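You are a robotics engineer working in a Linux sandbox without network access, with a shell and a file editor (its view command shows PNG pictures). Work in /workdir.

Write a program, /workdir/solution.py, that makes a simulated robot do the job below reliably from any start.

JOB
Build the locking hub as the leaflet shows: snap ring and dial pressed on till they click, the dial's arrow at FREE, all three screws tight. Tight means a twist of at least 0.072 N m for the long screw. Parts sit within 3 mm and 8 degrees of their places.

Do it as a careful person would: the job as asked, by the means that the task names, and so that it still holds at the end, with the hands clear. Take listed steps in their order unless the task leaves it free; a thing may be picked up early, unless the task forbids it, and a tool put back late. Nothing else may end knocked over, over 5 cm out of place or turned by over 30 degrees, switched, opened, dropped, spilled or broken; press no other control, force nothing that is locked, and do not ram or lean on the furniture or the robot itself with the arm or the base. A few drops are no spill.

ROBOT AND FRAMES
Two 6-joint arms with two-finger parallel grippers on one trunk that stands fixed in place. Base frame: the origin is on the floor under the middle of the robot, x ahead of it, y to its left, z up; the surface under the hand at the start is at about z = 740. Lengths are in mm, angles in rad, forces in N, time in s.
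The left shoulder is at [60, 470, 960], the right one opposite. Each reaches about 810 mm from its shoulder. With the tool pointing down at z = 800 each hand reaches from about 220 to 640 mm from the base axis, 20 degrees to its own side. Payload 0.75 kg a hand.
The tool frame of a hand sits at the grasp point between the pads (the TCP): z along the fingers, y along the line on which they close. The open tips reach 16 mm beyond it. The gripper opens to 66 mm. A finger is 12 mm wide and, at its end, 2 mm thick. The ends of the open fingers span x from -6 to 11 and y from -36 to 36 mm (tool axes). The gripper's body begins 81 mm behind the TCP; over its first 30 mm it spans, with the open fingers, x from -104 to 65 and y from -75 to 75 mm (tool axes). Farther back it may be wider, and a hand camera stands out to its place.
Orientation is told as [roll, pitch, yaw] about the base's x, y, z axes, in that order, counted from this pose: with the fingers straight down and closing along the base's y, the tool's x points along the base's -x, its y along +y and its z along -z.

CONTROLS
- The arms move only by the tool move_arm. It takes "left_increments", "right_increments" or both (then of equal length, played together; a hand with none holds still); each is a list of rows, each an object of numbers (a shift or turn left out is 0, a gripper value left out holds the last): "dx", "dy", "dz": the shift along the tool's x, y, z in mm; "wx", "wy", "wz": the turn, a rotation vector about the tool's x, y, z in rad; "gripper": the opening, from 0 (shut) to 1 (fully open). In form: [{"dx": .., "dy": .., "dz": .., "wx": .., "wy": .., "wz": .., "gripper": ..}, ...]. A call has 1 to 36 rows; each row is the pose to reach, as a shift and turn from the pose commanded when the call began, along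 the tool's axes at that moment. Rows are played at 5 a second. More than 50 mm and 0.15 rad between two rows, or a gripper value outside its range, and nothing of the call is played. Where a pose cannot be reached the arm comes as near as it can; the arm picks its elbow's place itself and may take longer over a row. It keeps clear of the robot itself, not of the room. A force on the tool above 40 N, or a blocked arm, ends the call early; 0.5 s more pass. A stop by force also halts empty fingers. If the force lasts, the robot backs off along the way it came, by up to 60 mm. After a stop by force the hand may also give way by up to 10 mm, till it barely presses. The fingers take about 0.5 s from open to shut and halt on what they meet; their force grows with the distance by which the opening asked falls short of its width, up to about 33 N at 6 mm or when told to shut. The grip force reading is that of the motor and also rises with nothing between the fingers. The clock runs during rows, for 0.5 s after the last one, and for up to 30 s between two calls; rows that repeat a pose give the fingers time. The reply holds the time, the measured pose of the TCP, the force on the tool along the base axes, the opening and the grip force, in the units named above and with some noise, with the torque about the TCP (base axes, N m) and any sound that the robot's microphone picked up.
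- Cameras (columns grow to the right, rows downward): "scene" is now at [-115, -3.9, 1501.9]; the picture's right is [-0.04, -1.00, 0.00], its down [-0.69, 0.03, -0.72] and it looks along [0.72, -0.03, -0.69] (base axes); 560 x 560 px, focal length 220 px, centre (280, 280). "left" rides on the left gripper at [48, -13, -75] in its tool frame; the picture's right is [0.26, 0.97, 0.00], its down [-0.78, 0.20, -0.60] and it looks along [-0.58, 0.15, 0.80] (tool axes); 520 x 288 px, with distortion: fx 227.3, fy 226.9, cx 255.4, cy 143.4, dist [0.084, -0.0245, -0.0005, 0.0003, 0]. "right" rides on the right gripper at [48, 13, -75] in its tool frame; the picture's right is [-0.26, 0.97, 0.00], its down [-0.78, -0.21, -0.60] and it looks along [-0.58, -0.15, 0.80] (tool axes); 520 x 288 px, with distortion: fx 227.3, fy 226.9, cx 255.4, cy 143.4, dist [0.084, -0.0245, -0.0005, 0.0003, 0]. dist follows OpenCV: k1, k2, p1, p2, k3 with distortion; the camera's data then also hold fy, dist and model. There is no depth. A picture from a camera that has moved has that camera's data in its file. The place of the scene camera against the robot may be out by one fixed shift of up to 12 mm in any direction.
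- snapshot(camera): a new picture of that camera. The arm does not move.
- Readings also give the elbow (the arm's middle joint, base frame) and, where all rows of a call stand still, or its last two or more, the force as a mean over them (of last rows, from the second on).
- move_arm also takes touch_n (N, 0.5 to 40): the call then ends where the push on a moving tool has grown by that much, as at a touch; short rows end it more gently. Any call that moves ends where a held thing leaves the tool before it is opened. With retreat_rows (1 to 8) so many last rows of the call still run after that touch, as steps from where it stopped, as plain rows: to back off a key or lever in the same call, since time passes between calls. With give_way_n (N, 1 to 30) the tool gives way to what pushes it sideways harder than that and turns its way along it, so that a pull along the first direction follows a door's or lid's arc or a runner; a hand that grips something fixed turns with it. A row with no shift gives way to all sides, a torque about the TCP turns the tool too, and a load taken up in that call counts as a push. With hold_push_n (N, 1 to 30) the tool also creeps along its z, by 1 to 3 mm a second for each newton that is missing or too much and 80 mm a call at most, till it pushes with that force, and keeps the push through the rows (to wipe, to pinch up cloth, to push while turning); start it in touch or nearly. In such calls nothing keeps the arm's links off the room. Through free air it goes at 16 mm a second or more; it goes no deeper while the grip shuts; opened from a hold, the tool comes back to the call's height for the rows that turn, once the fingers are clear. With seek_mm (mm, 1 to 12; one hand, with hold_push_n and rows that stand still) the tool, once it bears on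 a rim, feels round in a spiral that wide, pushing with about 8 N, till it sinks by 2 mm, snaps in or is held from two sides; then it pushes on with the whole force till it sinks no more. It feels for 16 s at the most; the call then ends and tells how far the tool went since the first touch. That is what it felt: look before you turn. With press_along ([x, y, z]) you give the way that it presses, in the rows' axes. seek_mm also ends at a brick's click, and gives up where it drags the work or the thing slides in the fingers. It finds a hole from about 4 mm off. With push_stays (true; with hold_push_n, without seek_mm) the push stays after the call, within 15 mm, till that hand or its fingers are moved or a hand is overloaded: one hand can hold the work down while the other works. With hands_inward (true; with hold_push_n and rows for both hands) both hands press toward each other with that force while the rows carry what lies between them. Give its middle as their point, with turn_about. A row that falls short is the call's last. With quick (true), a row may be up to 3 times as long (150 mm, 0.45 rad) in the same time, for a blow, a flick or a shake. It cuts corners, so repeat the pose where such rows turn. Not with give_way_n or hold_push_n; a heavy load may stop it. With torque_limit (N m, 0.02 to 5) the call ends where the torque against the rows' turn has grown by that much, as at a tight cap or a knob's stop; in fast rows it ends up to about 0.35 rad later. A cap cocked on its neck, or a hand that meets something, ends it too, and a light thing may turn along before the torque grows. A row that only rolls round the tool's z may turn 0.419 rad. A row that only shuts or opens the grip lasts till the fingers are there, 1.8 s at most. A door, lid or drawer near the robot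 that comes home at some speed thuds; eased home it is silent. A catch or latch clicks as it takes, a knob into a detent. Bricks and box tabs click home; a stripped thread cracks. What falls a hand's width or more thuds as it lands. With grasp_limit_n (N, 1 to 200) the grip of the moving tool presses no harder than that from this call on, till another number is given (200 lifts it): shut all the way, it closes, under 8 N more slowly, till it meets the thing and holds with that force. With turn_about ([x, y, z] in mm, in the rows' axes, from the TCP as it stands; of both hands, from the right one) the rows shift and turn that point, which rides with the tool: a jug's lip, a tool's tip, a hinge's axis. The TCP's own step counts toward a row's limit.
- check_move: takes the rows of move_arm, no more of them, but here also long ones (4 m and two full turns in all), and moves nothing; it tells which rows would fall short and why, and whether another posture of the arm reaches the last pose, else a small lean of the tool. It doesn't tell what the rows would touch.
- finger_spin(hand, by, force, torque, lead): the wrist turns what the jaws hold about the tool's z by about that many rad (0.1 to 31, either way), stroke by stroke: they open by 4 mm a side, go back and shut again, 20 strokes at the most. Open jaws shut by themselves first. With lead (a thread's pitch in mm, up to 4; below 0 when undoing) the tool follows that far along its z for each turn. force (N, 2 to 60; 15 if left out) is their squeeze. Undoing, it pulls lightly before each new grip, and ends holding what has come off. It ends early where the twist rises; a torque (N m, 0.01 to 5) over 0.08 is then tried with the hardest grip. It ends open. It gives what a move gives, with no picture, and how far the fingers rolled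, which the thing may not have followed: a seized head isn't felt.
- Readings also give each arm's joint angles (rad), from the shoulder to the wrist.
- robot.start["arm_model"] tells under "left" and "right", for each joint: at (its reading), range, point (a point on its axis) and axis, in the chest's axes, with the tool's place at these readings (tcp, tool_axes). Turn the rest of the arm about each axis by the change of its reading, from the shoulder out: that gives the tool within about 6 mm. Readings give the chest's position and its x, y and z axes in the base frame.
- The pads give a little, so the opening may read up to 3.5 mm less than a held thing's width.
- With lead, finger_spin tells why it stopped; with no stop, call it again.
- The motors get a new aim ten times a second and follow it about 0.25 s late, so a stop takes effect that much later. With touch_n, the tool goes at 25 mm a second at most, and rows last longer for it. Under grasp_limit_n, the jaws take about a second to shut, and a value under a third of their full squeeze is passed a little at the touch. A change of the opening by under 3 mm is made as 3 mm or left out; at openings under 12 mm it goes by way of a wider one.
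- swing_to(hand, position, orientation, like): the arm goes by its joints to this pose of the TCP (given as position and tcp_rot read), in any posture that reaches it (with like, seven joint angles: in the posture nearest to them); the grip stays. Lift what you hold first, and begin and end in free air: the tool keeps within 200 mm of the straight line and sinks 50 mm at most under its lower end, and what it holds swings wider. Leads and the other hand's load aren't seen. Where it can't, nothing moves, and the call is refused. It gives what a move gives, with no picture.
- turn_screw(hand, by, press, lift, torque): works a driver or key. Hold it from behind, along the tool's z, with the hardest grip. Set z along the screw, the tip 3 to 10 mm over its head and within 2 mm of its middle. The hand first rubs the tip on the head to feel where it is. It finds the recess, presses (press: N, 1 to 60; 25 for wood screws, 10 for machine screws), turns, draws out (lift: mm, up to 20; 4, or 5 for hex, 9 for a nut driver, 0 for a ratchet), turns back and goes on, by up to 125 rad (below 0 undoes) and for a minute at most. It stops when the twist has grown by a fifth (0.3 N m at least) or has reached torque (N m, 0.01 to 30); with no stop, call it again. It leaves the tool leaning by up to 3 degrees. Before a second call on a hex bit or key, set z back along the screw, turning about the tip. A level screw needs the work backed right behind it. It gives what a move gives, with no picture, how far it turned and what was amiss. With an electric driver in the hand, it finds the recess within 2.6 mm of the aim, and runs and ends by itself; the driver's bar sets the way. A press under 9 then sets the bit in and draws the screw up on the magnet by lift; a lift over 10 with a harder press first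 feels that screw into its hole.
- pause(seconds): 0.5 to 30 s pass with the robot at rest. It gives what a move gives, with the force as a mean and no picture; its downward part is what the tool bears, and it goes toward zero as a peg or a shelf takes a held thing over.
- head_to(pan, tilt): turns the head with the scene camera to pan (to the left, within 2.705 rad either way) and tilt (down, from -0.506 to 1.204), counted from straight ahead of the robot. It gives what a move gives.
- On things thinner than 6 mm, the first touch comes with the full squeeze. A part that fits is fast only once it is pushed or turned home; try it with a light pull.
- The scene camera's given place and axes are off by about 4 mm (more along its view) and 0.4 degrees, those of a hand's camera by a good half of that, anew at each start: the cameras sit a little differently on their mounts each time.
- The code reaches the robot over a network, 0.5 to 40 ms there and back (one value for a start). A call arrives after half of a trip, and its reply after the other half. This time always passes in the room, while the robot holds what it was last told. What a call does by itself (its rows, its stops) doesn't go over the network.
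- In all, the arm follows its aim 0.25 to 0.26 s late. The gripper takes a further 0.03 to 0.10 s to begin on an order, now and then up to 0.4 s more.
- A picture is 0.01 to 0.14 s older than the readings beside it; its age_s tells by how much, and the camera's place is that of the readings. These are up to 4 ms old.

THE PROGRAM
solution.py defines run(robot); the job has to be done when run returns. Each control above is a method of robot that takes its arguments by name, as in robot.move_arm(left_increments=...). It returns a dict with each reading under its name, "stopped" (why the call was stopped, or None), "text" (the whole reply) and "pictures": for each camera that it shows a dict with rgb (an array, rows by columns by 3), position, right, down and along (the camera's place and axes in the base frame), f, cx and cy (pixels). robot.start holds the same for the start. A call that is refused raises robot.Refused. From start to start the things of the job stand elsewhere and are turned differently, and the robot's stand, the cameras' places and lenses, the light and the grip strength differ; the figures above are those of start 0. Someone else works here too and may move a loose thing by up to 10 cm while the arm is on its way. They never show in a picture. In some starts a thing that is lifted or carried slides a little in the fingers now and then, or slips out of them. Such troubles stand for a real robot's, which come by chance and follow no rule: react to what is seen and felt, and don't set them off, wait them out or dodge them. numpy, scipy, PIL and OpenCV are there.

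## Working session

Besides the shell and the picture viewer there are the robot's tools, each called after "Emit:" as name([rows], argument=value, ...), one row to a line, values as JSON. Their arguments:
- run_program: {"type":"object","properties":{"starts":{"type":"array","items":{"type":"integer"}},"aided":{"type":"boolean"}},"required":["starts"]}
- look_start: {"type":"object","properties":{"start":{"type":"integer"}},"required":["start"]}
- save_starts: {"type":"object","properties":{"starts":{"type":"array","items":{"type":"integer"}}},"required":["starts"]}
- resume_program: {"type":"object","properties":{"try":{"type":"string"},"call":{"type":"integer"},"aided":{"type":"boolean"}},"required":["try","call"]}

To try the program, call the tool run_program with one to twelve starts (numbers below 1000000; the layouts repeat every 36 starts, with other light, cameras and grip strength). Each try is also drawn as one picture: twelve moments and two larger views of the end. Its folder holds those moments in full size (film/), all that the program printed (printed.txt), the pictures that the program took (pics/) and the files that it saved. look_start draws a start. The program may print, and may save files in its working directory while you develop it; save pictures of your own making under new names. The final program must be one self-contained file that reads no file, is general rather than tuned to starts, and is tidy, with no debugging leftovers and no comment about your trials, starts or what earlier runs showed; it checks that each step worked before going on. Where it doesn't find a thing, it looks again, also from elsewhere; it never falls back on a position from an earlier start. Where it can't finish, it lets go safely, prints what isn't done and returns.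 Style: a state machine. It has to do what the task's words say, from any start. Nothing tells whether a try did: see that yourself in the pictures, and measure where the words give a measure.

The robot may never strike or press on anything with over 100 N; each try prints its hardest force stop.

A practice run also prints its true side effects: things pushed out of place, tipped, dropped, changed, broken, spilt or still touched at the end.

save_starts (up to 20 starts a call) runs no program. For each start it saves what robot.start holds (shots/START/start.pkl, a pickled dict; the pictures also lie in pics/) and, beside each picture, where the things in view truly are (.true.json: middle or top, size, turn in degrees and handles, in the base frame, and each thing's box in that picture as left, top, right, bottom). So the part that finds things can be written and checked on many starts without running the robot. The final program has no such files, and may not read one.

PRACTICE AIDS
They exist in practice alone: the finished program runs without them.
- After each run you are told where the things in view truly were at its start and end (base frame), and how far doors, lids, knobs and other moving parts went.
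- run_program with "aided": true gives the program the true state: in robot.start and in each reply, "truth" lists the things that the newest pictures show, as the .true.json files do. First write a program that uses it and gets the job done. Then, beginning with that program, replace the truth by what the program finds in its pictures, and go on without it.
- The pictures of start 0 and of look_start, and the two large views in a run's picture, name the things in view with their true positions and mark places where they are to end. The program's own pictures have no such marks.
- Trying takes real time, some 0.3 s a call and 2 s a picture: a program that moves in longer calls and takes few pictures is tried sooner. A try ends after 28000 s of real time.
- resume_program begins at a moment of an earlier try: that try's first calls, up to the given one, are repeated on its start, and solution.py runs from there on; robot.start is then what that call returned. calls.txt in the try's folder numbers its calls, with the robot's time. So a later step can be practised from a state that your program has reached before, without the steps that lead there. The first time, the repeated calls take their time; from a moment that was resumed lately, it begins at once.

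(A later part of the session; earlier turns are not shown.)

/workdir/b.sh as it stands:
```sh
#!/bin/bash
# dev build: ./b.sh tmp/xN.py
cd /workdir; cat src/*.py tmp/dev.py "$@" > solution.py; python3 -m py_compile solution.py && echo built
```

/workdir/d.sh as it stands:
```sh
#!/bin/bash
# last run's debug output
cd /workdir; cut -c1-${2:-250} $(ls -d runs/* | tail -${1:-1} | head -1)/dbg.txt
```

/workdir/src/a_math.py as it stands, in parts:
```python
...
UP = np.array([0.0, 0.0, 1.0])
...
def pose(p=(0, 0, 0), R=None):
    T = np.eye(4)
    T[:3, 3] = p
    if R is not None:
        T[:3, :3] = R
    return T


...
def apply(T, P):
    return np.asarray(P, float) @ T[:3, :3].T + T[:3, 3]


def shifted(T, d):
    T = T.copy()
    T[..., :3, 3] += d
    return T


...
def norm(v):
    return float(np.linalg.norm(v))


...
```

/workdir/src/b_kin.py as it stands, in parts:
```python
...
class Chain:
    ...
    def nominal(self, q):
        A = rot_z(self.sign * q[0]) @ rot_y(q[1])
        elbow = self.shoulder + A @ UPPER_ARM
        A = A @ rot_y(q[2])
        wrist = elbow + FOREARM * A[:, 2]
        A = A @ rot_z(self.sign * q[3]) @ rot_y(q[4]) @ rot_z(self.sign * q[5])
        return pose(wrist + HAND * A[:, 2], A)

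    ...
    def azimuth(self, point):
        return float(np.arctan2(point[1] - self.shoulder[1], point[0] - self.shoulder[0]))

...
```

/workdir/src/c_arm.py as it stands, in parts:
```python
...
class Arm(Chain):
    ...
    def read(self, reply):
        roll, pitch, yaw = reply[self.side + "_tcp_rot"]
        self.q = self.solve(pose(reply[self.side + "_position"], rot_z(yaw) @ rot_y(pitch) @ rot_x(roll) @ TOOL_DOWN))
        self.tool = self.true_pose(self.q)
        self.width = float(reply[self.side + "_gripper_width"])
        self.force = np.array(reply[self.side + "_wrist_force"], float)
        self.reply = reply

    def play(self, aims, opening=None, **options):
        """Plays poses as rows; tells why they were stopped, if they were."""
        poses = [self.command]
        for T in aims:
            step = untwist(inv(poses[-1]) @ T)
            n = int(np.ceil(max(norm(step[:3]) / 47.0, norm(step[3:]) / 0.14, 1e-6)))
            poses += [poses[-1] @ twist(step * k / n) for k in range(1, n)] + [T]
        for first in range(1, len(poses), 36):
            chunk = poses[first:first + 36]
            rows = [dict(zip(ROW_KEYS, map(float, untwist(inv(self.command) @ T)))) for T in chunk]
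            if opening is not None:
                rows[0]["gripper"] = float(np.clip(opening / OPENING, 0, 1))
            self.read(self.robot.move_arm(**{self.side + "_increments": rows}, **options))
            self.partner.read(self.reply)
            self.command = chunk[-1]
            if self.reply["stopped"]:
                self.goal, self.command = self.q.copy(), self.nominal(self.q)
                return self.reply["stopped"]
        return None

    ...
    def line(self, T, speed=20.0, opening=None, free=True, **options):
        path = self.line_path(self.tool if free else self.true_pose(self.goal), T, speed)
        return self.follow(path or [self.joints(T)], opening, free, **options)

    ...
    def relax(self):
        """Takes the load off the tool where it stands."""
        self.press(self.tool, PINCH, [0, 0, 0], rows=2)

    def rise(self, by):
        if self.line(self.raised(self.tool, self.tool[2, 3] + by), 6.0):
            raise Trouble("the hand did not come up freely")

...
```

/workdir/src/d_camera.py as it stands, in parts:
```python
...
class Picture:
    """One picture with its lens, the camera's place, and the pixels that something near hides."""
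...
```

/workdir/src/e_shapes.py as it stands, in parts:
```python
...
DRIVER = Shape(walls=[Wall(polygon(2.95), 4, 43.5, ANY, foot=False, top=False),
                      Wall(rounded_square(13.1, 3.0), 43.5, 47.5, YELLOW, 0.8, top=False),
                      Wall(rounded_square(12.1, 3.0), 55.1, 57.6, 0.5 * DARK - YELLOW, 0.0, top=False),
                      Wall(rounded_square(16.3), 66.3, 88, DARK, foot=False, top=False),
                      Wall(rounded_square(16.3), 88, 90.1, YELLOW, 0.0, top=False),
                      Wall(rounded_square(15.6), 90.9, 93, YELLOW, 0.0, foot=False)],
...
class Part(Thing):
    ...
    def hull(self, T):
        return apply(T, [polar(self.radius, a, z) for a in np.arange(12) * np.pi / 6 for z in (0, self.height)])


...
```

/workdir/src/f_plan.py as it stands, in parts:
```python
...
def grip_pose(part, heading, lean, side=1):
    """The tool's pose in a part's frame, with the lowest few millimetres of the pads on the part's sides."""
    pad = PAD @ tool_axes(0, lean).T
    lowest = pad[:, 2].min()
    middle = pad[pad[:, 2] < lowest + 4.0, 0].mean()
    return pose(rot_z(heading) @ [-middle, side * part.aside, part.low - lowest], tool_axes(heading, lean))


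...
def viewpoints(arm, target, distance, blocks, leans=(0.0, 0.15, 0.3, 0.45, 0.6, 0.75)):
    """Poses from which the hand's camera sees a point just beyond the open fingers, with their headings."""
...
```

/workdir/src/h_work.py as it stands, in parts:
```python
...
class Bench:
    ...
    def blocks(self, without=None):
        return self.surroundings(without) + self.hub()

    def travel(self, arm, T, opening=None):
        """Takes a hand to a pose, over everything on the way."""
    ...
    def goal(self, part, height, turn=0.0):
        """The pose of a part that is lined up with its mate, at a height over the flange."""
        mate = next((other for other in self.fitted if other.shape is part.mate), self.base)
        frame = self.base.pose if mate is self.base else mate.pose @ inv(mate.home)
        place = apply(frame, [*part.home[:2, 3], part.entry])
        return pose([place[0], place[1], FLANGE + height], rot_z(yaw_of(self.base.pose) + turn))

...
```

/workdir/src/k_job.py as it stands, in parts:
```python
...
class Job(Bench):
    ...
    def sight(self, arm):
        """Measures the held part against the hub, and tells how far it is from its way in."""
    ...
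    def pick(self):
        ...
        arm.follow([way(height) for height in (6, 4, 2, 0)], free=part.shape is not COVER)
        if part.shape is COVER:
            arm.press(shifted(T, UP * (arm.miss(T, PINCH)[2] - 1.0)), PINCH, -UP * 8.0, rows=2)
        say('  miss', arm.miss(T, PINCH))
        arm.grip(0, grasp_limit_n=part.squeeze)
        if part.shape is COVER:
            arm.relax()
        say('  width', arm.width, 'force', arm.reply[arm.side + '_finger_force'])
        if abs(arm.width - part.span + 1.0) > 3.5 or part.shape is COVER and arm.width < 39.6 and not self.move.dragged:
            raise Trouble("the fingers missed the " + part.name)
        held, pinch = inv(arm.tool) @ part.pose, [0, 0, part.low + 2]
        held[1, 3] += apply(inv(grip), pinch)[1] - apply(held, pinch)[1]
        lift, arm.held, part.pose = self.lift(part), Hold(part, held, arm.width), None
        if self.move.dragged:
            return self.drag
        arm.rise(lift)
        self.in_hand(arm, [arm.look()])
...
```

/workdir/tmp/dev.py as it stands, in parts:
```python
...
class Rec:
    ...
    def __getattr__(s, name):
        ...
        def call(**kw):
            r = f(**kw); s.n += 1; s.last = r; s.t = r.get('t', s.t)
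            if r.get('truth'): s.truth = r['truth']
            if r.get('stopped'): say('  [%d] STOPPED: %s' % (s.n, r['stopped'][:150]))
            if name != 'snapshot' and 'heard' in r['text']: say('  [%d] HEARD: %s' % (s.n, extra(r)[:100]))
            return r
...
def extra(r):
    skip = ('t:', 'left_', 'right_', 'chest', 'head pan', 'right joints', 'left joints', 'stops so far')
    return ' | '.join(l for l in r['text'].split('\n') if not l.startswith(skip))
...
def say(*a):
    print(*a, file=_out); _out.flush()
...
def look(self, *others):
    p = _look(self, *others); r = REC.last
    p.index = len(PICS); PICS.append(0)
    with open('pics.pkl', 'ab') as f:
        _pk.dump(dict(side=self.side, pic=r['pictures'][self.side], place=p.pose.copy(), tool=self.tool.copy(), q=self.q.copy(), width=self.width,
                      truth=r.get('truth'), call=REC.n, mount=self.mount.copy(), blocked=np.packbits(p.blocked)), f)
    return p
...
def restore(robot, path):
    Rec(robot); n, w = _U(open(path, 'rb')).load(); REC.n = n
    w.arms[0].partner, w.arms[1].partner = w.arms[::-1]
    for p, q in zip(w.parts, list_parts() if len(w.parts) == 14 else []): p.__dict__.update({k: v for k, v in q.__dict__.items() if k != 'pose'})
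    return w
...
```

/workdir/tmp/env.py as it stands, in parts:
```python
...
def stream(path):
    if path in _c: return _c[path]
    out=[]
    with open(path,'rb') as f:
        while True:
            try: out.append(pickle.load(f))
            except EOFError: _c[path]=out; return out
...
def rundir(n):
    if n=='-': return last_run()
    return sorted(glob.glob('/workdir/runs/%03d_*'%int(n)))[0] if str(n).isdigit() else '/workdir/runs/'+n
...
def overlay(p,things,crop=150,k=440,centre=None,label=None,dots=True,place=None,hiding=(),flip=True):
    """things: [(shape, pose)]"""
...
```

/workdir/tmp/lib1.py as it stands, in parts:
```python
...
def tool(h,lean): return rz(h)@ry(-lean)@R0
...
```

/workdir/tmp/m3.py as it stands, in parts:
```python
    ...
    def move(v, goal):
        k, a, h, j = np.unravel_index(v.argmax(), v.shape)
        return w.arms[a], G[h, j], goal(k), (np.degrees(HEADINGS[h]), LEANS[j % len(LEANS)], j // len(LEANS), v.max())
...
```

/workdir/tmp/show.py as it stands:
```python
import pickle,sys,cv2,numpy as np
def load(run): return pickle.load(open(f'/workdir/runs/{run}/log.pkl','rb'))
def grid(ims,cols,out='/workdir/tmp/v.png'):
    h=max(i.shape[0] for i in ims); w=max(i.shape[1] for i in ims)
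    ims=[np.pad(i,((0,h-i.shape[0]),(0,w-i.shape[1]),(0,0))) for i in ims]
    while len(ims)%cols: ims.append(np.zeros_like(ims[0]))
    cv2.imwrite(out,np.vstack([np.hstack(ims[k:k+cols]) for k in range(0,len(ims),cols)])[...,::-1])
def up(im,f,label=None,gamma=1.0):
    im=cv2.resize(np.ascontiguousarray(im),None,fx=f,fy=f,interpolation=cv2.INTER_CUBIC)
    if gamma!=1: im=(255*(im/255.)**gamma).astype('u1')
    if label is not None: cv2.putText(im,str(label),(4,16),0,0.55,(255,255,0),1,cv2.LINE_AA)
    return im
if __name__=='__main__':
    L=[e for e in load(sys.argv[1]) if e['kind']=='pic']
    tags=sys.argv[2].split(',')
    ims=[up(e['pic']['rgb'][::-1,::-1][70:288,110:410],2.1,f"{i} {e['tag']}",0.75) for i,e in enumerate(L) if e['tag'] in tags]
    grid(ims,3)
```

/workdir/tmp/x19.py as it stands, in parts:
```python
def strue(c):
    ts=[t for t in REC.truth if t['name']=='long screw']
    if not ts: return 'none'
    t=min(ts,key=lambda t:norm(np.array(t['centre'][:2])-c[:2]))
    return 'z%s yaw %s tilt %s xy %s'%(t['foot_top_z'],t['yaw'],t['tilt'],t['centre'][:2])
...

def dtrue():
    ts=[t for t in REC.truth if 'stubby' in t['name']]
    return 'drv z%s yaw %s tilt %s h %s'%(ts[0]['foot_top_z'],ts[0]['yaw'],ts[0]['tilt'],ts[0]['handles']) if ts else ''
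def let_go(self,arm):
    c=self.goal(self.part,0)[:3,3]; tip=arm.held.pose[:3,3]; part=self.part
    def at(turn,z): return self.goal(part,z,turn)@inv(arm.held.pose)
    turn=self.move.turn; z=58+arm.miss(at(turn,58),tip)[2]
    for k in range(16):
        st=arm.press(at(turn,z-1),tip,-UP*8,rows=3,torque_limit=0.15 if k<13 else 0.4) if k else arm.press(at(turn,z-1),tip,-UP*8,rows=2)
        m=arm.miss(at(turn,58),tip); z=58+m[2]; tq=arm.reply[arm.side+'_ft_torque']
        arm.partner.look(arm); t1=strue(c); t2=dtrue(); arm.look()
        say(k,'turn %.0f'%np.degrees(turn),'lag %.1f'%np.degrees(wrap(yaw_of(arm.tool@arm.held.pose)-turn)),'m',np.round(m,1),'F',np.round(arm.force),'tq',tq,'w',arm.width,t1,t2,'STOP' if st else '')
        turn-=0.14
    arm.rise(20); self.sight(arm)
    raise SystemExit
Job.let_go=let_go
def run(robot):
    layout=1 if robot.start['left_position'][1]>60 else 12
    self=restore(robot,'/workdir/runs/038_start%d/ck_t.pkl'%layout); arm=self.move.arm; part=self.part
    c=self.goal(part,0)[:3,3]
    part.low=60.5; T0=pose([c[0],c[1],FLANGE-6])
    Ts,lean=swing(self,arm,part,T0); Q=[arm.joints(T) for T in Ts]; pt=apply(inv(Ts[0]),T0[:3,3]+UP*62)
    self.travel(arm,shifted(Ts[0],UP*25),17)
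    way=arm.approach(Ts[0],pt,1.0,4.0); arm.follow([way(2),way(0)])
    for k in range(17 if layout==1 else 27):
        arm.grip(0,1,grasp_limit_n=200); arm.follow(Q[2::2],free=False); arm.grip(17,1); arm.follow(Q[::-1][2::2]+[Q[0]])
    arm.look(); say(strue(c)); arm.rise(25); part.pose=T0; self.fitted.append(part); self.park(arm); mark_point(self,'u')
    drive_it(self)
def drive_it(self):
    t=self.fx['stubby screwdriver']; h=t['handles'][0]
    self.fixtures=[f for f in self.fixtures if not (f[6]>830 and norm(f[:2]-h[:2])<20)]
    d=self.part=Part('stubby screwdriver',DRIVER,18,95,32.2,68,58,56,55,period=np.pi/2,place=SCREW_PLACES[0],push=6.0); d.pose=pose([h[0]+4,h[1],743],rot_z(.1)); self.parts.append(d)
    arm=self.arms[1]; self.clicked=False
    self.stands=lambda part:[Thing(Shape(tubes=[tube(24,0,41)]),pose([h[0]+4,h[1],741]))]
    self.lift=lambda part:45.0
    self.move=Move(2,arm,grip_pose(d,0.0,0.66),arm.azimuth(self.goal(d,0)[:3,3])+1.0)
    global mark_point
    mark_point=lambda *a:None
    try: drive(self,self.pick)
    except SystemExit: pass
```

View /workdir/tmp/v.png

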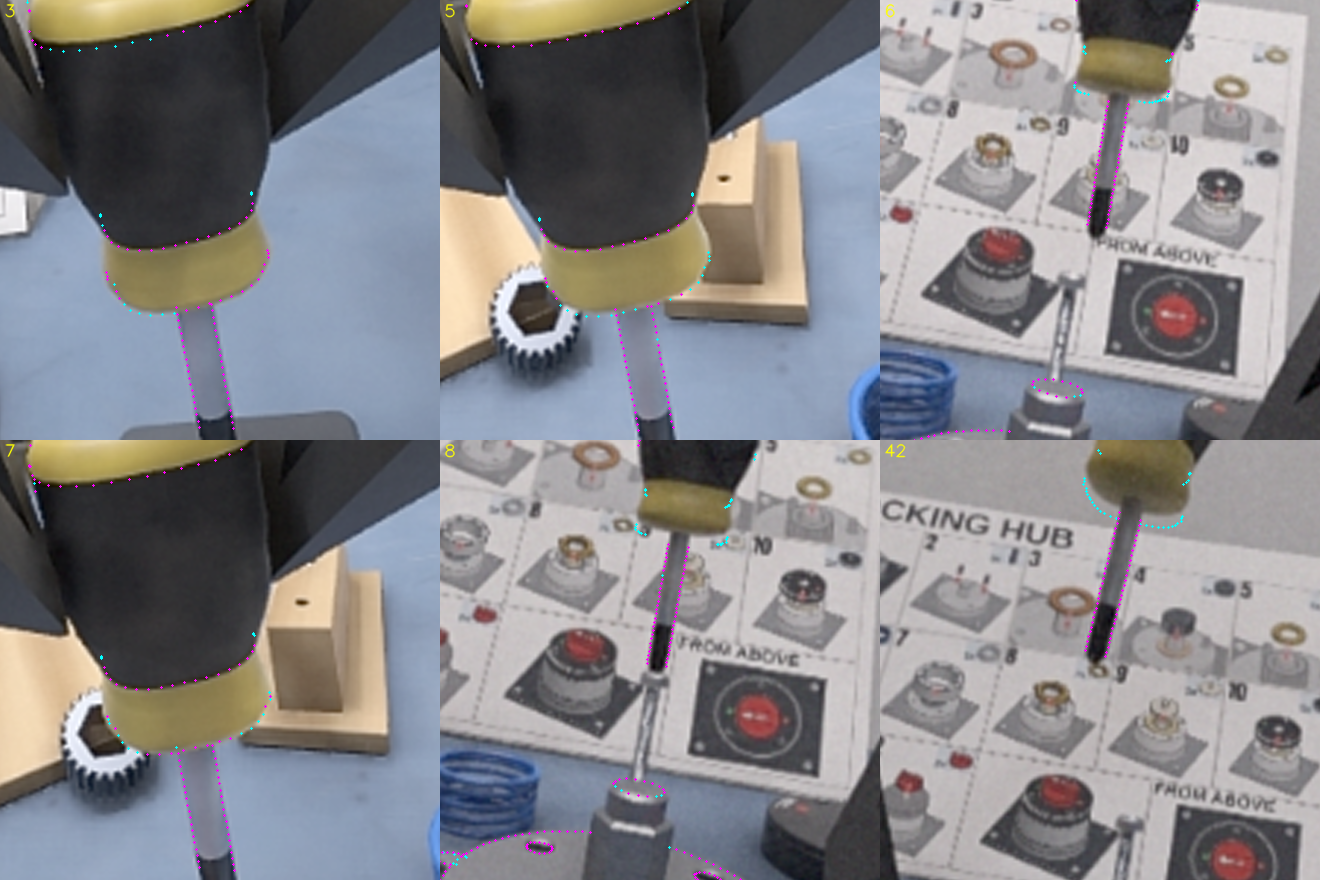

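```bash
cd /workdir && python3 - <<'E'
s=open('tmp/dev.py').read()
s=s.replace("""if name != 'snapshot' and 'heard' in r['text']: say('  [%d] HEARD: %s' % (s.n, extra(r)[:100]))""","""elif name != 'snapshot' and extra(r).strip(): say('  [%d] TEXT: %s' % (s.n, extra(r)[:160]))""")
open('tmp/dev.py','w').write(s)
s=open('tmp/x19.py').read()
a=s.index('def run(robot)'); b=s.index('def drive_it')
s=s[:a]+'''def run(robot):
    self=restore(robot,'/workdir/runs/042_start12/ck_u.pkl'); drive_it(self)
'''+s[b:]
s=s.replace("    turn=self.move.turn; z=58","    eye=arm.partner; eye.line(shifted(eye.tool,-90*eye.tool[:3,2]),20)\n    turn=self.move.turn; z=58")
s=s.replace("t2=dtrue(); arm.look()","t2=dtrue()").replace("range(16)","range(17)").replace("0.15 if k<13 else 0.4","0.2 if k<14 else 0.5")
open('tmp/x19.py','w').write(s)
E
./b.sh tmp/x19.py
```

```text
built
```

Emit:
resume_program(try="042_start12", call=175, aided=true)

```text
start 12: the program ran to its end; ended at 457 s after 60 calls; force stops 0; side effects: hub driver is still touched; picture: runs/043_start12/film.png
truly, at the start (base frame, mm): dowel pin middle [606.0, 134.0, 753.0], turned 151.0 degrees; dowel pin middle [474.0, 257.0, 753.0], turned -101.0 degrees; bronze thrust washer middle [302.0, 151.0, 766.0], turned -67.0 degrees; drive gear middle [433.0, 78.0, 758.0], turned 132.0 degrees; return spring middle [561.0, 0.0, 753.0], turned 172.0 degrees; hub body middle [446.0, -413.0, 757.0], turned -24.0 degrees; clutch ring middle [315.0, -227.0, 747.0], turned 52.0 degrees; nylon cam middle [340.0, -537.0, 753.0], turned -172.0 degrees; hub cover middle [583.0, -175.0, 750.0], turned 58.0 degrees; snap ring middle [324.0, 85.0, 767.0], turned -67.0 degrees; long screw middle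 [543.0, 183.0, 784.0], turned -105.0 degrees; long screw middle [533.0, 145.0, 784.0], turned -105.0 degrees; long screw middle [523.0, 106.0, 784.0], turned -105.0 degrees; hub dial middle [426.0, -176.0, 752.0], turned -157.0 degrees; gear board middle [338.0, 156.0, 753.0], turned -67.0 degrees; stubby screwdriver middle [531.0, -299.0, 794.0], turned -97.0 degrees
truly, at the end (base frame, mm): dowel pin middle [474.0, 257.0, 753.0], turned -101.0 degrees; bronze thrust washer middle [302.0, 151.0, 766.0], turned -67.0 degrees; drive gear middle [433.0, 78.0, 758.0], turned 132.0 degrees; return spring middle [561.0, 0.0, 753.0], turned 172.0 degrees; hub body middle [446.0, -413.0, 757.0], turned -24.0 degrees; clutch ring middle [315.0, -227.0, 747.0], turned 52.0 degrees; nylon cam middle [340.0, -537.0, 753.0], turned -172.0 degrees; hub cover middle [583.0, -175.0, 750.0], turned 58.0 degrees; long screw middle [543.0, 183.0, 784.0], turned -105.0 degrees; long screw middle [533.0, 145.0, 784.0], turned -105.0 degrees; long screw middle [483.0, -65.0, 796.0], turned -49.0 degrees; hub dial middle [426.0, -176.0, 752.0], turned -157.0 degrees; stubby screwdriver middle [475.0, -59.0, 893.0], turned -47.0 degrees; gear board middle [338.0, 156.0, 753.0], turned -67.0 degrees; long screw holder middle [533.0, 145.0, 766.0], turned -105.0 degrees; screwdriver holder middle [529.0, -295.0, 760.0], turned -91.0 degrees
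```

```bash
cd /workdir && ./d.sh 1 230 | tail -n +9
```

```text
  calibrated 12 rms 1.33 [-0.64  0.17  0.    2.62  0.26  1.51  2.97  0.97  4.81] [-1.54  0.17  0.16  4.68  5.13 -1.92 12.51 -1.93  4.46] [447. -65.]
  hand pics [4, 5] part [0.71 0.67] hub [0.  0.8] w 30.9 slid [-0.9  0.2  0.5  0.3 -0.  -1.8]
    off [-3.9  0.6 67.8  0.2  0.8 -2.1] cams [ 0.3 -2.1  0.   0.1  0.  -0.1] [ 0.1 -0.5  0.2 -0.   0.   0. ] TRUE 486 -68 z838..937 yaw 87 tilt 83
   approach 1 [-0.32  0.1  -0.07]
    stroke [ 0.06  0.79 -2.73]
  hand pics [6, 7] part [0.76 0.67] hub [0.  0.8] w 30.9 slid [ 0.5  0.   0.1  0.1 -0.4 -0.8]
    off [ 0.9  0.2 55.1  0.3 -0.5 -0.7] cams [ 0.2 -0.3 -0.2 -0.1  0.  -0. ] [-0.1  0.1 -0.3  0.  -0.  -0. ] TRUE 486 -64 z826..924 yaw 96 tilt 84
0 turn 101 lag -0.6 m [ 0.3  0.3 -4.1] F [-5. -3.  9.] tq [0.08, 0.1, -0.06] w 30.9 z[764.0, 828.0] yaw -71.0 tilt 0 xy [483.0, -65.0] drv z[825.0, 923.0] yaw 6.0 tilt 84 h [[483.0, -65.0, 900.0]] 
1 turn 93 lag -0.5 m [ 0.8  2.5 -4.1] F [ 3.  2. 13.] tq [-0.14, 0.39, 0.12] w 30.9 z[764.0, 828.0] yaw -71.0 tilt 0 xy [483.0, -65.0] drv z[825.0, 923.0] yaw -15.0 tilt 83 h [[483.0, -63.0, 900.0]] 
2 turn 85 lag -0.4 m [ 1.1  2.6 -3.9] F [ 4.  2. 11.] tq [0.02, 0.32, 0.07] w 30.9 z[764.0, 828.0] yaw -71.0 tilt 0 xy [483.0, -65.0] drv z[825.0, 923.0] yaw -23.0 tilt 84 h [[484.0, -63.0, 900.0]] 
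3 turn 77 lag -0.2 m [ 1.8  2.5 -3.8] F [ 5.  2. 10.] tq [-0.03, 0.37, 0.06] w 30.9 z[764.0, 828.0] yaw -71.0 tilt 0 xy [483.0, -65.0] drv z[825.0, 923.0] yaw -33.0 tilt 84 h [[484.0, -63.0, 900.0]] 
4 turn 69 lag -0.3 m [ 2.3  2.2 -4. ] F [ 5.  3. 10.] tq [0.02, 0.26, 0.04] w 30.9 z[764.0, 828.0] yaw -71.0 tilt 0 xy [483.0, -65.0] drv z[825.0, 923.0] yaw -41.0 tilt 83 h [[484.0, -63.0, 900.0]] 
5 turn 61 lag -0.2 m [ 2.5  2.1 -3.9] F [ 5.  3. 10.] tq [0.06, 0.21, 0.02] w 30.9 z[764.0, 828.0] yaw -71.0 tilt 0 xy [483.0, -65.0] drv z[825.0, 923.0] yaw -50.0 tilt 83 h [[484.0, -63.0, 900.0]] 
6 turn 53 lag -0.3 m [ 3.   1.4 -4. ] F [ 4.  2. 12.] tq [-0.09, 0.27, 0.0] w 30.9 z[764.0, 828.0] yaw -71.0 tilt 0 xy [483.0, -65.0] drv z[825.0, 924.0] yaw -58.0 tilt 83 h [[484.0, -63.0, 900.0]] 
7 turn 45 lag -0.6 m [ 3.8  0.6 -4. ] F [ 4.  4. 10.] tq [-0.07, 0.14, -0.01] w 30.9 z[764.0, 828.0] yaw -71.0 tilt 0 xy [483.0, -65.0] drv z[825.0, 924.0] yaw -68.0 tilt 83 h [[485.0, -64.0, 900.0]] 
8 turn 37 lag -0.7 m [ 4.3  0.1 -3.5] F [ 4.  2. 10.] tq [-0.02, 0.11, 0.0] w 30.9 z[764.0, 828.0] yaw -71.0 tilt 0 xy [483.0, -65.0] drv z[825.0, 924.0] yaw -73.0 tilt 83 h [[484.0, -64.0, 900.0]] 
9 turn 29 lag -0.7 m [ 3.  -1.4 -3.6] F [-3. -3.  8.] tq [0.17, -0.09, -0.01] w 30.9 z[764.0, 828.0] yaw -71.0 tilt 0 xy [483.0, -65.0] drv z[825.0, 923.0] yaw -68.0 tilt 84 h [[483.0, -65.0, 900.0]] 
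10 turn 21 lag -0.4 m [ 1.8 -1.8 -4.2] F [-3. -4.  8.] tq [0.2, -0.03, 0.08] w 30.9 z[764.0, 828.0] yaw -71.0 tilt 0 xy [483.0, -65.0] drv z[824.0, 923.0] yaw -72.0 tilt 83 h [[482.0, -65.0, 899.0]] 
11 turn 13 lag 0.3 m [ 2.1 -1.7 -4.4] F [-3. -5. 10.] tq [0.15, -0.04, 0.18] w 30.9 z[764.0, 828.0] yaw -73.0 tilt 0 xy [483.0, -65.0] drv z[824.0, 923.0] yaw -80.0 tilt 83 h [[482.0, -64.0, 899.0]] 
  [223] TEXT: right hand out of reach, approached as far as the arm can: row 3 (row 3: the arm would meet the other arm; short by 1.0 mm and 0.087 rad)
12 turn 5 lag 5.3 m [ 1.8 -1.7 -4.4] F [-3. -4.  9.] tq [0.17, -0.02, 0.24] w 30.9 z[764.0, 828.0] yaw -76.0 tilt 0 xy [483.0, -65.0] drv z[824.0, 923.0] yaw -83.0 tilt 83 h [[482.0, -64.0, 899.0]] 
  [225] TEXT: right hand out of reach, approached as far as the arm can: row 2 (row 2: the arm would meet the other arm; short by 1.0 mm and 0.087 rad)
13 turn -3 lag 13.3 m [ 1.9 -1.7 -4.4] F [-2. -4. 10.] tq [0.12, -0.01, 0.28] w 30.9 z[764.0, 828.0] yaw -76.0 tilt 0 xy [483.0, -65.0] drv z[824.0, 923.0] yaw -83.0 tilt 83 h [[482.0, -64.0, 899.0]] 
  [227] TEXT: right hand out of reach, approached as far as the arm can: row 2 (row 2: the arm would meet the other arm; short by 1.0 mm and 0.087 rad)
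14 turn -11 lag 21.3 m [ 1.9 -1.7 -4.4] F [-3. -4.  9.] tq [0.11, 0.0, 0.3] w 30.9 z[764.0, 828.0] yaw -76.0 tilt 0 xy [483.0, -65.0] drv z[824.0, 923.0] yaw -83.0 tilt 83 h [[482.0, -64.0, 899.0]] 
  [229] TEXT: right hand out of reach, approached as far as the arm can: row 2 (row 2: the arm would meet the other arm; short by 1.0 mm and 0.087 rad)
15 turn -19 lag 29.4 m [ 2.  -1.6 -4.4] F [-3. -3. 10.] tq [0.13, 0.0, 0.24] w 30.9 z[764.0, 828.0] yaw -77.0 tilt 0 xy [483.0, -65.0] drv z[824.0, 923.0] yaw -83.0 tilt 83 h [[482.0, -64.0, 899.0]] 
  [231] TEXT: right hand out of reach, approached as far as the arm can: row 2 (row 2: the arm would meet the other arm; short by 1.0 mm and 0.087 rad)
16 turn -27 lag 37.4 m [ 2.  -1.7 -4.4] F [-2. -4.  8.] tq [0.1, -0.01, 0.28] w 30.9 z[764.0, 828.0] yaw -77.0 tilt 0 xy [483.0, -65.0] drv z[824.0, 923.0] yaw -83.0 tilt 83 h [[482.0, -64.0, 899.0]] 
  hand pics [25, 26] part [0.8  0.82] hub [0.   0.85] w 30.9 slid [ 2.2  0.2  0.9  0.3 -2.6 -0. ]
    off [ 13.    7.7  76.5   1.9  -2.6 -52.1] cams [ 0.4  0.9  2.2 -0.2 -0.   0. ] [ 0.4  0.3  0.7  0.  -0.  -0. ] TRUE 475 -59 z844..941 yaw 43 tilt 86
```

```bash
cd /workdir
python3 - <<'E'
s=open('src/c_arm.py').read()
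s=s.replace('''            if self.reply["stopped"]:
                self.goal, self.command = self.q.copy(), self.nominal(self.q)
                return self.reply["stopped"]
''','''            stopped = self.reply["stopped"] or "as far as the arm can" in self.reply["text"] and "out of reach"
            if stopped:
                self.goal, self.command = self.q.copy(), self.nominal(self.q)
                return stopped
''')
open('src/c_arm.py','w').write(s)
s=open('tmp/x19.py').read()
s=s.replace("grip_pose(d,0.0,0.66),arm.azimuth(self.goal(d,0)[:3,3])+1.0)","grip_pose(d,G,0.66),0.6)")
s=s.replace("eye.line(shifted(eye.tool,-90*eye.tool[:3,2]),20)","eye.line(shifted(eye.tool,-100*eye.tool[:3,2]),20)")
s=s.replace("range(17)","range(12)").replace("turn-=0.14","turn-=0.07\n        if tq[2]>0.3: break")
s=s.replace("    arm.rise(20); self.sight(arm)","    arm.relax(); arm.rise(20); self.sight(arm); say(strue(c)); self.travel(arm,pose([350,-400,950],arm.tool[:3,:3]))\n    for lean in (0,0.3):\n        eye.travel=None; vs=viewpoints(eye,c+UP*58,135,self.blocks(self.part),leans=(0,.15,.3,.45,.6)); self.travel(eye,min(vs,key=lambda v:abs(v[1]-lean)+.1*abs(v[0]))[2]); eye.look()")
s=s.replace("def dtrue","G=np.radians(45)\ndef dtrue")
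open('tmp/x19.py','w').write(s)
s=open('src/k_job.py').read()
s=s.replace("abs(arm.width - part.span + 1.0) > 3.5","abs(arm.width - part.span + 1.0) > 3.5 + 10 * (part.shape is DRIVER)")
open('src/k_job.py','w').write(s)
E
./b.sh tmp/x19.py
```

```text
built
```

Emit:
resume_program(try="042_start12", call=175, aided=true)

```text
start 12: the program ran to its end; ended at 454 s after 57 calls; force stops 0; side effects: hub driver is still touched; picture: runs/044_start12/film.png
truly, at the start (base frame, mm): dowel pin middle [606.0, 134.0, 753.0], turned 151.0 degrees; dowel pin middle [474.0, 257.0, 753.0], turned -101.0 degrees; bronze thrust washer middle [302.0, 151.0, 766.0], turned -67.0 degrees; drive gear middle [433.0, 78.0, 758.0], turned 132.0 degrees; return spring middle [561.0, 0.0, 753.0], turned 172.0 degrees; hub body middle [446.0, -413.0, 757.0], turned -24.0 degrees; clutch ring middle [315.0, -227.0, 747.0], turned 52.0 degrees; nylon cam middle [340.0, -537.0, 753.0], turned -172.0 degrees; hub cover middle [583.0, -175.0, 750.0], turned 58.0 degrees; snap ring middle [324.0, 85.0, 767.0], turned -67.0 degrees; long screw middle [543.0, 183.0, 784.0], turned -105.0 degrees; long screw middle [533.0, 145.0, 784.0], turned -105.0 degrees; long screw middle [523.0, 106.0, 784.0], turned -105.0 degrees; hub dial middle [426.0, -176.0, 752.0], turned -157.0 degrees; gear board middle [338.0, 156.0, 753.0], turned -67.0 degrees; stubby screwdriver middle [531.0, -299.0, 794.0], turned -97.0 degrees
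truly, at the end (base frame, mm): dowel pin middle [474.0, 257.0, 753.0], turned -101.0 degrees; bronze thrust washer middle [302.0, 151.0, 766.0], turned -67.0 degrees; drive gear middle [433.0, 78.0, 758.0], turned 132.0 degrees; return spring middle [561.0, 0.0, 753.0], turned 172.0 degrees; hub body middle [446.0, -413.0, 757.0], turned -24.0 degrees; clutch ring middle [315.0, -227.0, 747.0], turned 52.0 degrees; nylon cam middle [340.0, -537.0, 753.0], turned -172.0 degrees; hub cover middle [583.0, -175.0, 750.0], turned 58.0 degrees; snap ring middle [324.0, 85.0, 767.0], turned -67.0 degrees; long screw middle [483.0, -65.0, 796.0], turned -90.0 degrees; hub dial middle [426.0, -176.0, 752.0], turned -157.0 degrees; stubby screwdriver middle [351.0, -399.0, 904.0], turned -95.0 degrees; long screw holder middle [533.0, 145.0, 766.0], turned -105.0 degrees; gear board middle [338.0, 156.0, 753.0], turned -67.0 degrees; screwdriver holder middle [529.0, -295.0, 760.0], turned -91.0 degrees; hub leaflet middle [785.0, -1.0, 873.0], turned -91.0 degrees
```

```bash
cd /workdir && ./d.sh 1 230 | grep -v calibrated
```

```text
  first pic 0 score 0.87 [ 2.   1.1 -0.5  0.4  0.2  0.9] TRUE 531 -299 z745..843 yaw -7 tilt 84
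  second pic 1 score [0.79 0.6 ] [-2.2  0.5  1.7  0.3 -0.6  4.2] [ 534.72 -294.49  744.22]
   approach 0 [ 0.54  0.64 -0.76]
  miss [-0.78  0.65  0.06]
  width 35.0 force 32.8
  hand pics [2] part [0.73] hub [] w 35.0 slid [ 0.1  0.8  0.7  0.4  0.  -0.6]
  post left [ 61.7    0.2    0.75 200.  ]
  hub left pic 3 score 0.77 [ 0.63  0.16  0.63 -0.62 -0.58  0.1 ]
  hand pics [4, 5] part [0.67 0.83] hub [0.   0.78] w 35.0 slid [-1.  -0.5  0.2 -0.2  0.4  0. ]
    off [-3.1 -2.2 70.5 -1.2  0.6 -0. ] cams [-0.8 -1.   1.7 -0.1 -0.1 -0. ] [ 0.  -0.3  0.1  0.  -0.  -0. ] TRUE 484 -71 z838..937 yaw 20 tilt 82
   approach 1 [ 0.53  0.01 -0.57]
    stroke [ 0.32  0.62 -0.86]
  hand pics [6, 7] part [0.71 0.8 ] hub [0.   0.78] w 35.0 slid [ 0.3  0.1 -0.   0.  -0.2  0.1]
    off [ 0.1  0.4 58.3  0.4  0.1 -0.6] cams [-0.1 -0.6  1.1 -0.1  0.  -0. ] [-0. -0. -0.  0.  0.  0.] TRUE 485 -68 z825..924 yaw 19 tilt 84
    push 0 [ 0.97  1.11 58.07] F [-5. -0.  7.] w 35.0 
    push 3 [ 0.81  1.41 57.77] F [-2. -0.  8.] w 35.0 
    push 6 [ 0.76  1.43 57.73] F [-6.  2. 10.] w 35.0 
0 turn 34 lag -0.5 m [-0.   1.6 -0.2] F [ 2.  0. 12.] tq [-0.1, 0.08, 0.0] w 35.0 z[764.0, 828.0] yaw -71.0 tilt 0 xy [483.0, -65.0] drv z[825.0, 924.0] yaw -75.0 tilt 83 h [[484.0, -64.0, 900.0]] 
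1 turn 30 lag -0.6 m [ 0.1  2.4 -0.4] F [ 3.  1. 13.] tq [-0.03, 0.43, 0.07] w 35.0 z[764.0, 828.0] yaw -71.0 tilt 0 xy [483.0, -65.0] drv z[824.0, 924.0] yaw -85.0 tilt 83 h [[485.0, -64.0, 900.0]] 
2 turn 26 lag -0.8 m [ 0.6  2.4 -0.9] F [ 5.  2. 12.] tq [0.11, 0.21, -0.05] w 35.0 z[764.0, 828.0] yaw -70.0 tilt 0 xy [483.0, -65.0] drv z[824.0, 923.0] yaw -89.0 tilt 83 h [[485.0, -63.0, 899.0]] 
3 turn 22 lag -0.1 m [ 0.5  2.5 -1.2] F [ 4.  2. 11.] tq [0.17, 0.19, 0.12] w 35.0 z[764.0, 828.0] yaw -70.0 tilt 0 xy [483.0, -65.0] drv z[824.0, 923.0] yaw -89.0 tilt 83 h [[485.0, -64.0, 899.0]] 
4 turn 18 lag -0.2 m [ 0.9  2.2 -1.1] F [ 2.  1. 14.] tq [-0.11, 0.35, 0.11] w 35.0 z[764.0, 828.0] yaw -70.0 tilt 0 xy [483.0, -65.0] drv z[823.0, 923.0] yaw -94.0 tilt 82 h [[485.0, -64.0, 899.0]] 
5 turn 14 lag 0.2 m [ 1.1  2.  -1.3] F [ 4.  2. 14.] tq [-0.07, 0.32, 0.17] w 35.0 z[764.0, 828.0] yaw -72.0 tilt 0 xy [483.0, -65.0] drv z[823.0, 923.0] yaw -97.0 tilt 82 h [[485.0, -63.0, 899.0]] 
6 turn 10 lag 0.4 m [ 1.2  1.7 -1.4] F [ 5.  3. 13.] tq [-0.04, 0.22, 0.21] w 35.0 z[764.0, 828.0] yaw -76.0 tilt 0 xy [483.0, -65.0] drv z[823.0, 923.0] yaw -100.0 tilt 82 h [[485.0, -63.0, 899.0]] 
7 turn 6 lag 0.7 m [ 1.8  1.4 -1.4] F [ 3.  2. 12.] tq [-0.04, 0.19, 0.24] w 35.0 z[764.0, 828.0] yaw -80.0 tilt 0 xy [483.0, -65.0] drv z[824.0, 923.0] yaw -101.0 tilt 82 h [[485.0, -63.0, 899.0]] 
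8 turn 2 lag 0.9 m [ 1.4  0.7 -1.3] F [ 3.  2. 12.] tq [0.0, 0.12, 0.25] w 35.0 z[764.0, 828.0] yaw -83.0 tilt 0 xy [483.0, -65.0] drv z[824.0, 923.0] yaw -102.0 tilt 82 h [[484.0, -63.0, 899.0]] 
9 turn -2 lag 1.2 m [ 2.   0.8 -1.1] F [ 2.  1. 13.] tq [0.0, 0.08, 0.29] w 35.0 z[764.0, 828.0] yaw -87.0 tilt 0 xy [483.0, -65.0] drv z[824.0, 923.0] yaw -106.0 tilt 82 h [[484.0, -63.0, 899.0]] 
10 turn -6 lag 1.9 m [ 1.7  0.5 -1.1] F [ 1.  0. 10.] tq [0.28, -0.2, 0.42] w 35.0 z[764.0, 828.0] yaw -90.0 tilt 0 xy [483.0, -65.0] drv z[824.0, 923.0] yaw -104.0 tilt 81 h [[484.0, -63.0, 899.0]] 
  hand pics [19, 20] part [0.76 0.81] hub [0.   0.76] w 35.0 slid [ 1.1  1.3  0.   0.9 -0.7 -0.8]
    off [  1.8  -1.2  74.   -1.6  -1.8 -39.1] cams [ 0.3 -0.4 -0.4  0.1  0.  -0. ] [ 0.2  0.   0.5 -0.   0.   0. ] TRUE 482 -67 z840..940 yaw -3 tilt 82
z[764.0, 828.0] yaw -90.0 tilt 0 xy [483.0, -65.0]
```

```bash
cd /workdir
python3 - <<'E'
exec(open('/workdir/tmp/env.py').read())
ims=[]
def head(run,i):
    e=stream(rundir(run)+'/pics.pkl')[i]; p=Picture(e['pic'],e['place'])
    ts=[t for t in e['truth'] if t['name']=='long screw']; t=min(ts,key=lambda t:norm(np.array(t['centre'][:2])-e['tool'][:2,3]))
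    c=np.r_[t['centre'][:2],t['foot_top_z'][1]]+OFF
    ims.append(overlay(p,[],60,330,c,'%s %d yaw %d d %d'%(run[:3],i,t['yaw'],norm(c-p.pose[:3,3]))))
OFF=np.array([1,0,0]); head('044',21); head('044',22); head('038_start12',30); head('038_start12',11)
OFF=np.array([-5,7,0]); head('038_start1',22); head('038_start1',30); head('038_start1',10); head('038_start1',11)
grid(ims,4)
E
```

```text
(no output)
```

View /workdir/tmp/v.png

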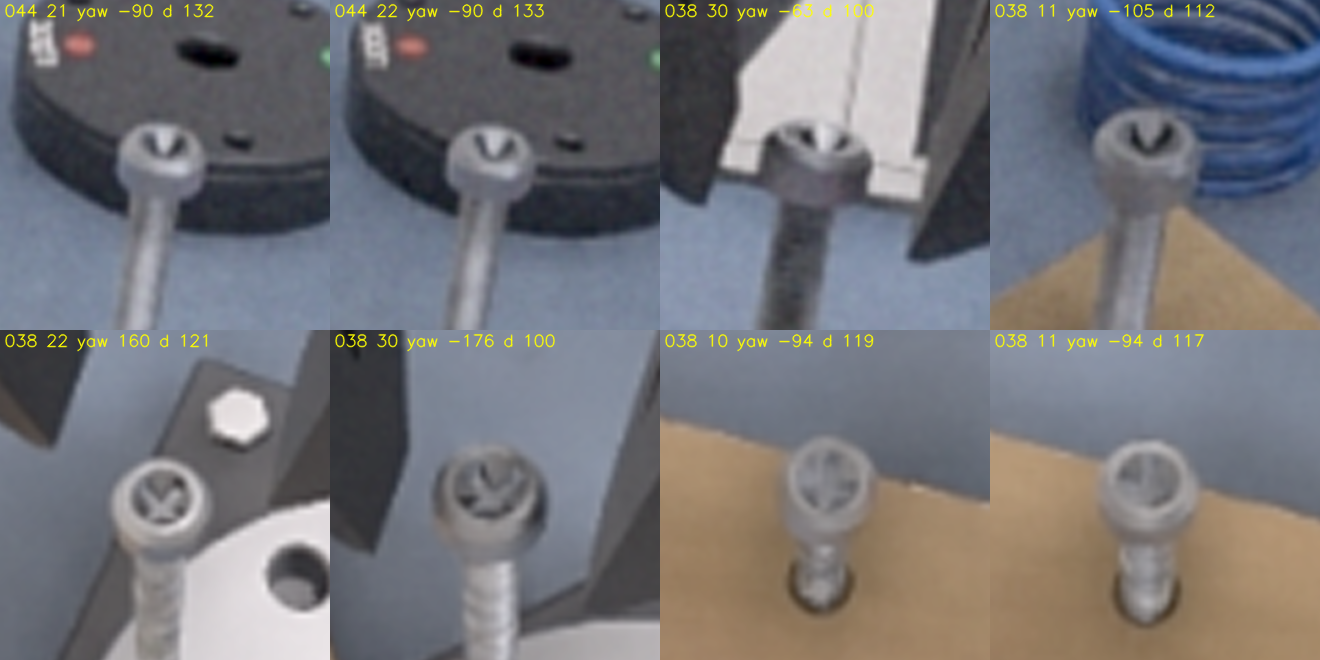

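```bash
cd /workdir && grep -n -B1 -A6 "PLAN dowel" runs/037_start2/dbg.txt | grep -v "^--" | cut -c1-170 | head -24;  grep -n -A5 "PLAN dowel" runs/037_start4/dbg.txt | cut -c1-170 | head -22; python3 - <<'E'
exec(open('/workdir/tmp/env.py').read())
import re
ims=[]
def show(run,i,crop=120):
    P=stream(rundir(run)+'/pics.pkl'); F=stream(rundir(run)+'/fits2.pkl'); e=P[i]
    p=Picture(e['pic'],e['place']); p.blocked=np.unpackbits(e['blocked'])[:p.blocked.size].reshape(p.blocked.shape)
    _,place,ts=[f for f in F if f[0]==i][-1]; n,T,_=[t for t in ts if t[2]][-1]
    ims.append(overlay(p,[(globals()[n],T)],crop,330,apply(T,[0,0,50 if n=='SCREW' else 13]),'%s %d'%(run,i),place=place))
show('038_start3',10); show('038_start3',12)
for run in ('037_start2','037_start4'):
    L=open(rundir(run)+'/dbg.txt').read()
    for m in re.finditer(r'second pic (\d+) score \[(\S+) +(\S+) *\]',L):
        if float(m[3])<0.3 and len(ims)<8: show(run,int(m[1])-1); show(run,int(m[1]))
grid(ims[:8],4)
E
```

```text
24-== c0 call 24 t 51 real 52
25:PLAN dowel pin left worth 2.30 lean 0.00 heading 60 turn 0 None False
26-  first pic 10 score 0.72 [  1.5 -13.    0.   -0.1   0.1   0. ] TRUE 393 91 z748..774 yaw 107 tilt 0
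27-  second pic 11 score [0.72 0.08] [-0.5  0.4  1.4 -0.1  0.1  0. ] [404.72  95.7  749.39]
28-   approach 5 [-0.14  1.62  2.31]
29-  miss [  0.3  -10.16   6.42]
30-  width 0.0 force 23.2
31-TROUBLE the fingers missed the dowel pin
32-{'name': 'dowel pin', 'centre': [338.0, 90.0, 744.0], 'size': [8.0, 8.0, 26.0], 'yaw': 5.0, 'tilt': 90, 'foot_top_z': [739.0, 749.0]}
33:PLAN dowel pin left worth 1.94 lean 0.00 heading -160 turn 0 None False
34-  first pic 12 score 0.65 [18.1  6.1  0.  -0.  -0.1 -0. ] TRUE 338 90 z739..749 yaw 95 tilt 90
35-  second pic 13 score [0.65 0.02] [ 0.1  0.5 -0.4 -0.  -0.  -0. ] [329.85 107.57 738.65]
36-  [53] STOPPED: stopped in row 8 (left hand): the force on the tool passed its limit at 50 N (the readings are from after the stop); the commanded pose is now the mea
37-TROUBLE the hand met something on its way down
38-{'name': 'dowel pin', 'centre': [340.0, 85.0, 744.0], 'size': [8.0, 8.0, 26.0], 'yaw': 1.0, 'tilt': 90, 'foot_top_z': [738.0, 749.0]}
39:PLAN dowel pin left worth 2.17 lean 0.00 heading -160 turn 0 None False
40-  first pic 14 score 0.40 [-12.2  -2.8   0.2   0.    0.    0. ] TRUE 340 85 z738..749 yaw 91 tilt 90
41-TROUBLE the dowel pin is not where it was
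42-{'name': 'dowel pin', 'centre': [340.0, 85.0, 744.0], 'size': [8.0, 8.0, 26.0], 'yaw': 1.0, 'tilt': 90, 'foot_top_z': [738.0, 749.0]}
43:PLAN dowel pin left worth 2.17 lean 0.00 heading -160 turn 0 None False
44-  first pic 15 score 0.41 [23.8 17.8  0.2 -0.   0.  -0. ] TRUE 340 85 z738..749 yaw 91 tilt 90
45-TROUBLE the dowel pin is not where it was
46-{'name': 'dowel pin', 'centre': [340.0, 85.0, 744.0], 'size': [8.0, 8.0, 26.0], 'yaw': 1.0, 'tilt': 90, 'foot_top_z': [738.0, 749.0]}
47:PLAN dowel pin left worth 2.17 lean 0.00 heading -160 turn 0 None False
25:PLAN dowel pin left worth 2.18 lean 0.48 heading -60 turn 0 None False
26-  first pic 10 score 0.87 [ 0.9 -0.5 -1.  -0.   0.   0. ] TRUE 286 100 z740..766 yaw -44 tilt 0
27-  second pic 11 score [0.67 0.61] [-0.2  3.   1.6 -0.1  0.1  0.5] [288.23 101.28 740.6 ]
28-   approach 0 [ 0.85  0.52 -0.51]
29-  miss [-0.11 -0.22 -0.73]
30-  width 6.5 force 28.2
--
66:PLAN dowel pin left worth 1.79 lean 0.60 heading -80 turn 30 None False
67-  first pic 22 score 0.73 [-1.9 -8.8 -1.7  0.   0.1 -0. ] TRUE 522 220 z740..766 yaw 77 tilt 0
68-  second pic 23 score [0.76 0.04] [-0.3 -1.9 -1.4  0.   0.1  1.6] [531.88 215.41 736.9 ]
69-   approach 0 [ 0.18 -0.57 -0.08]
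70-  miss [-0.8  -0.85  0.51]
71-  width 5.3 force 27.7
```

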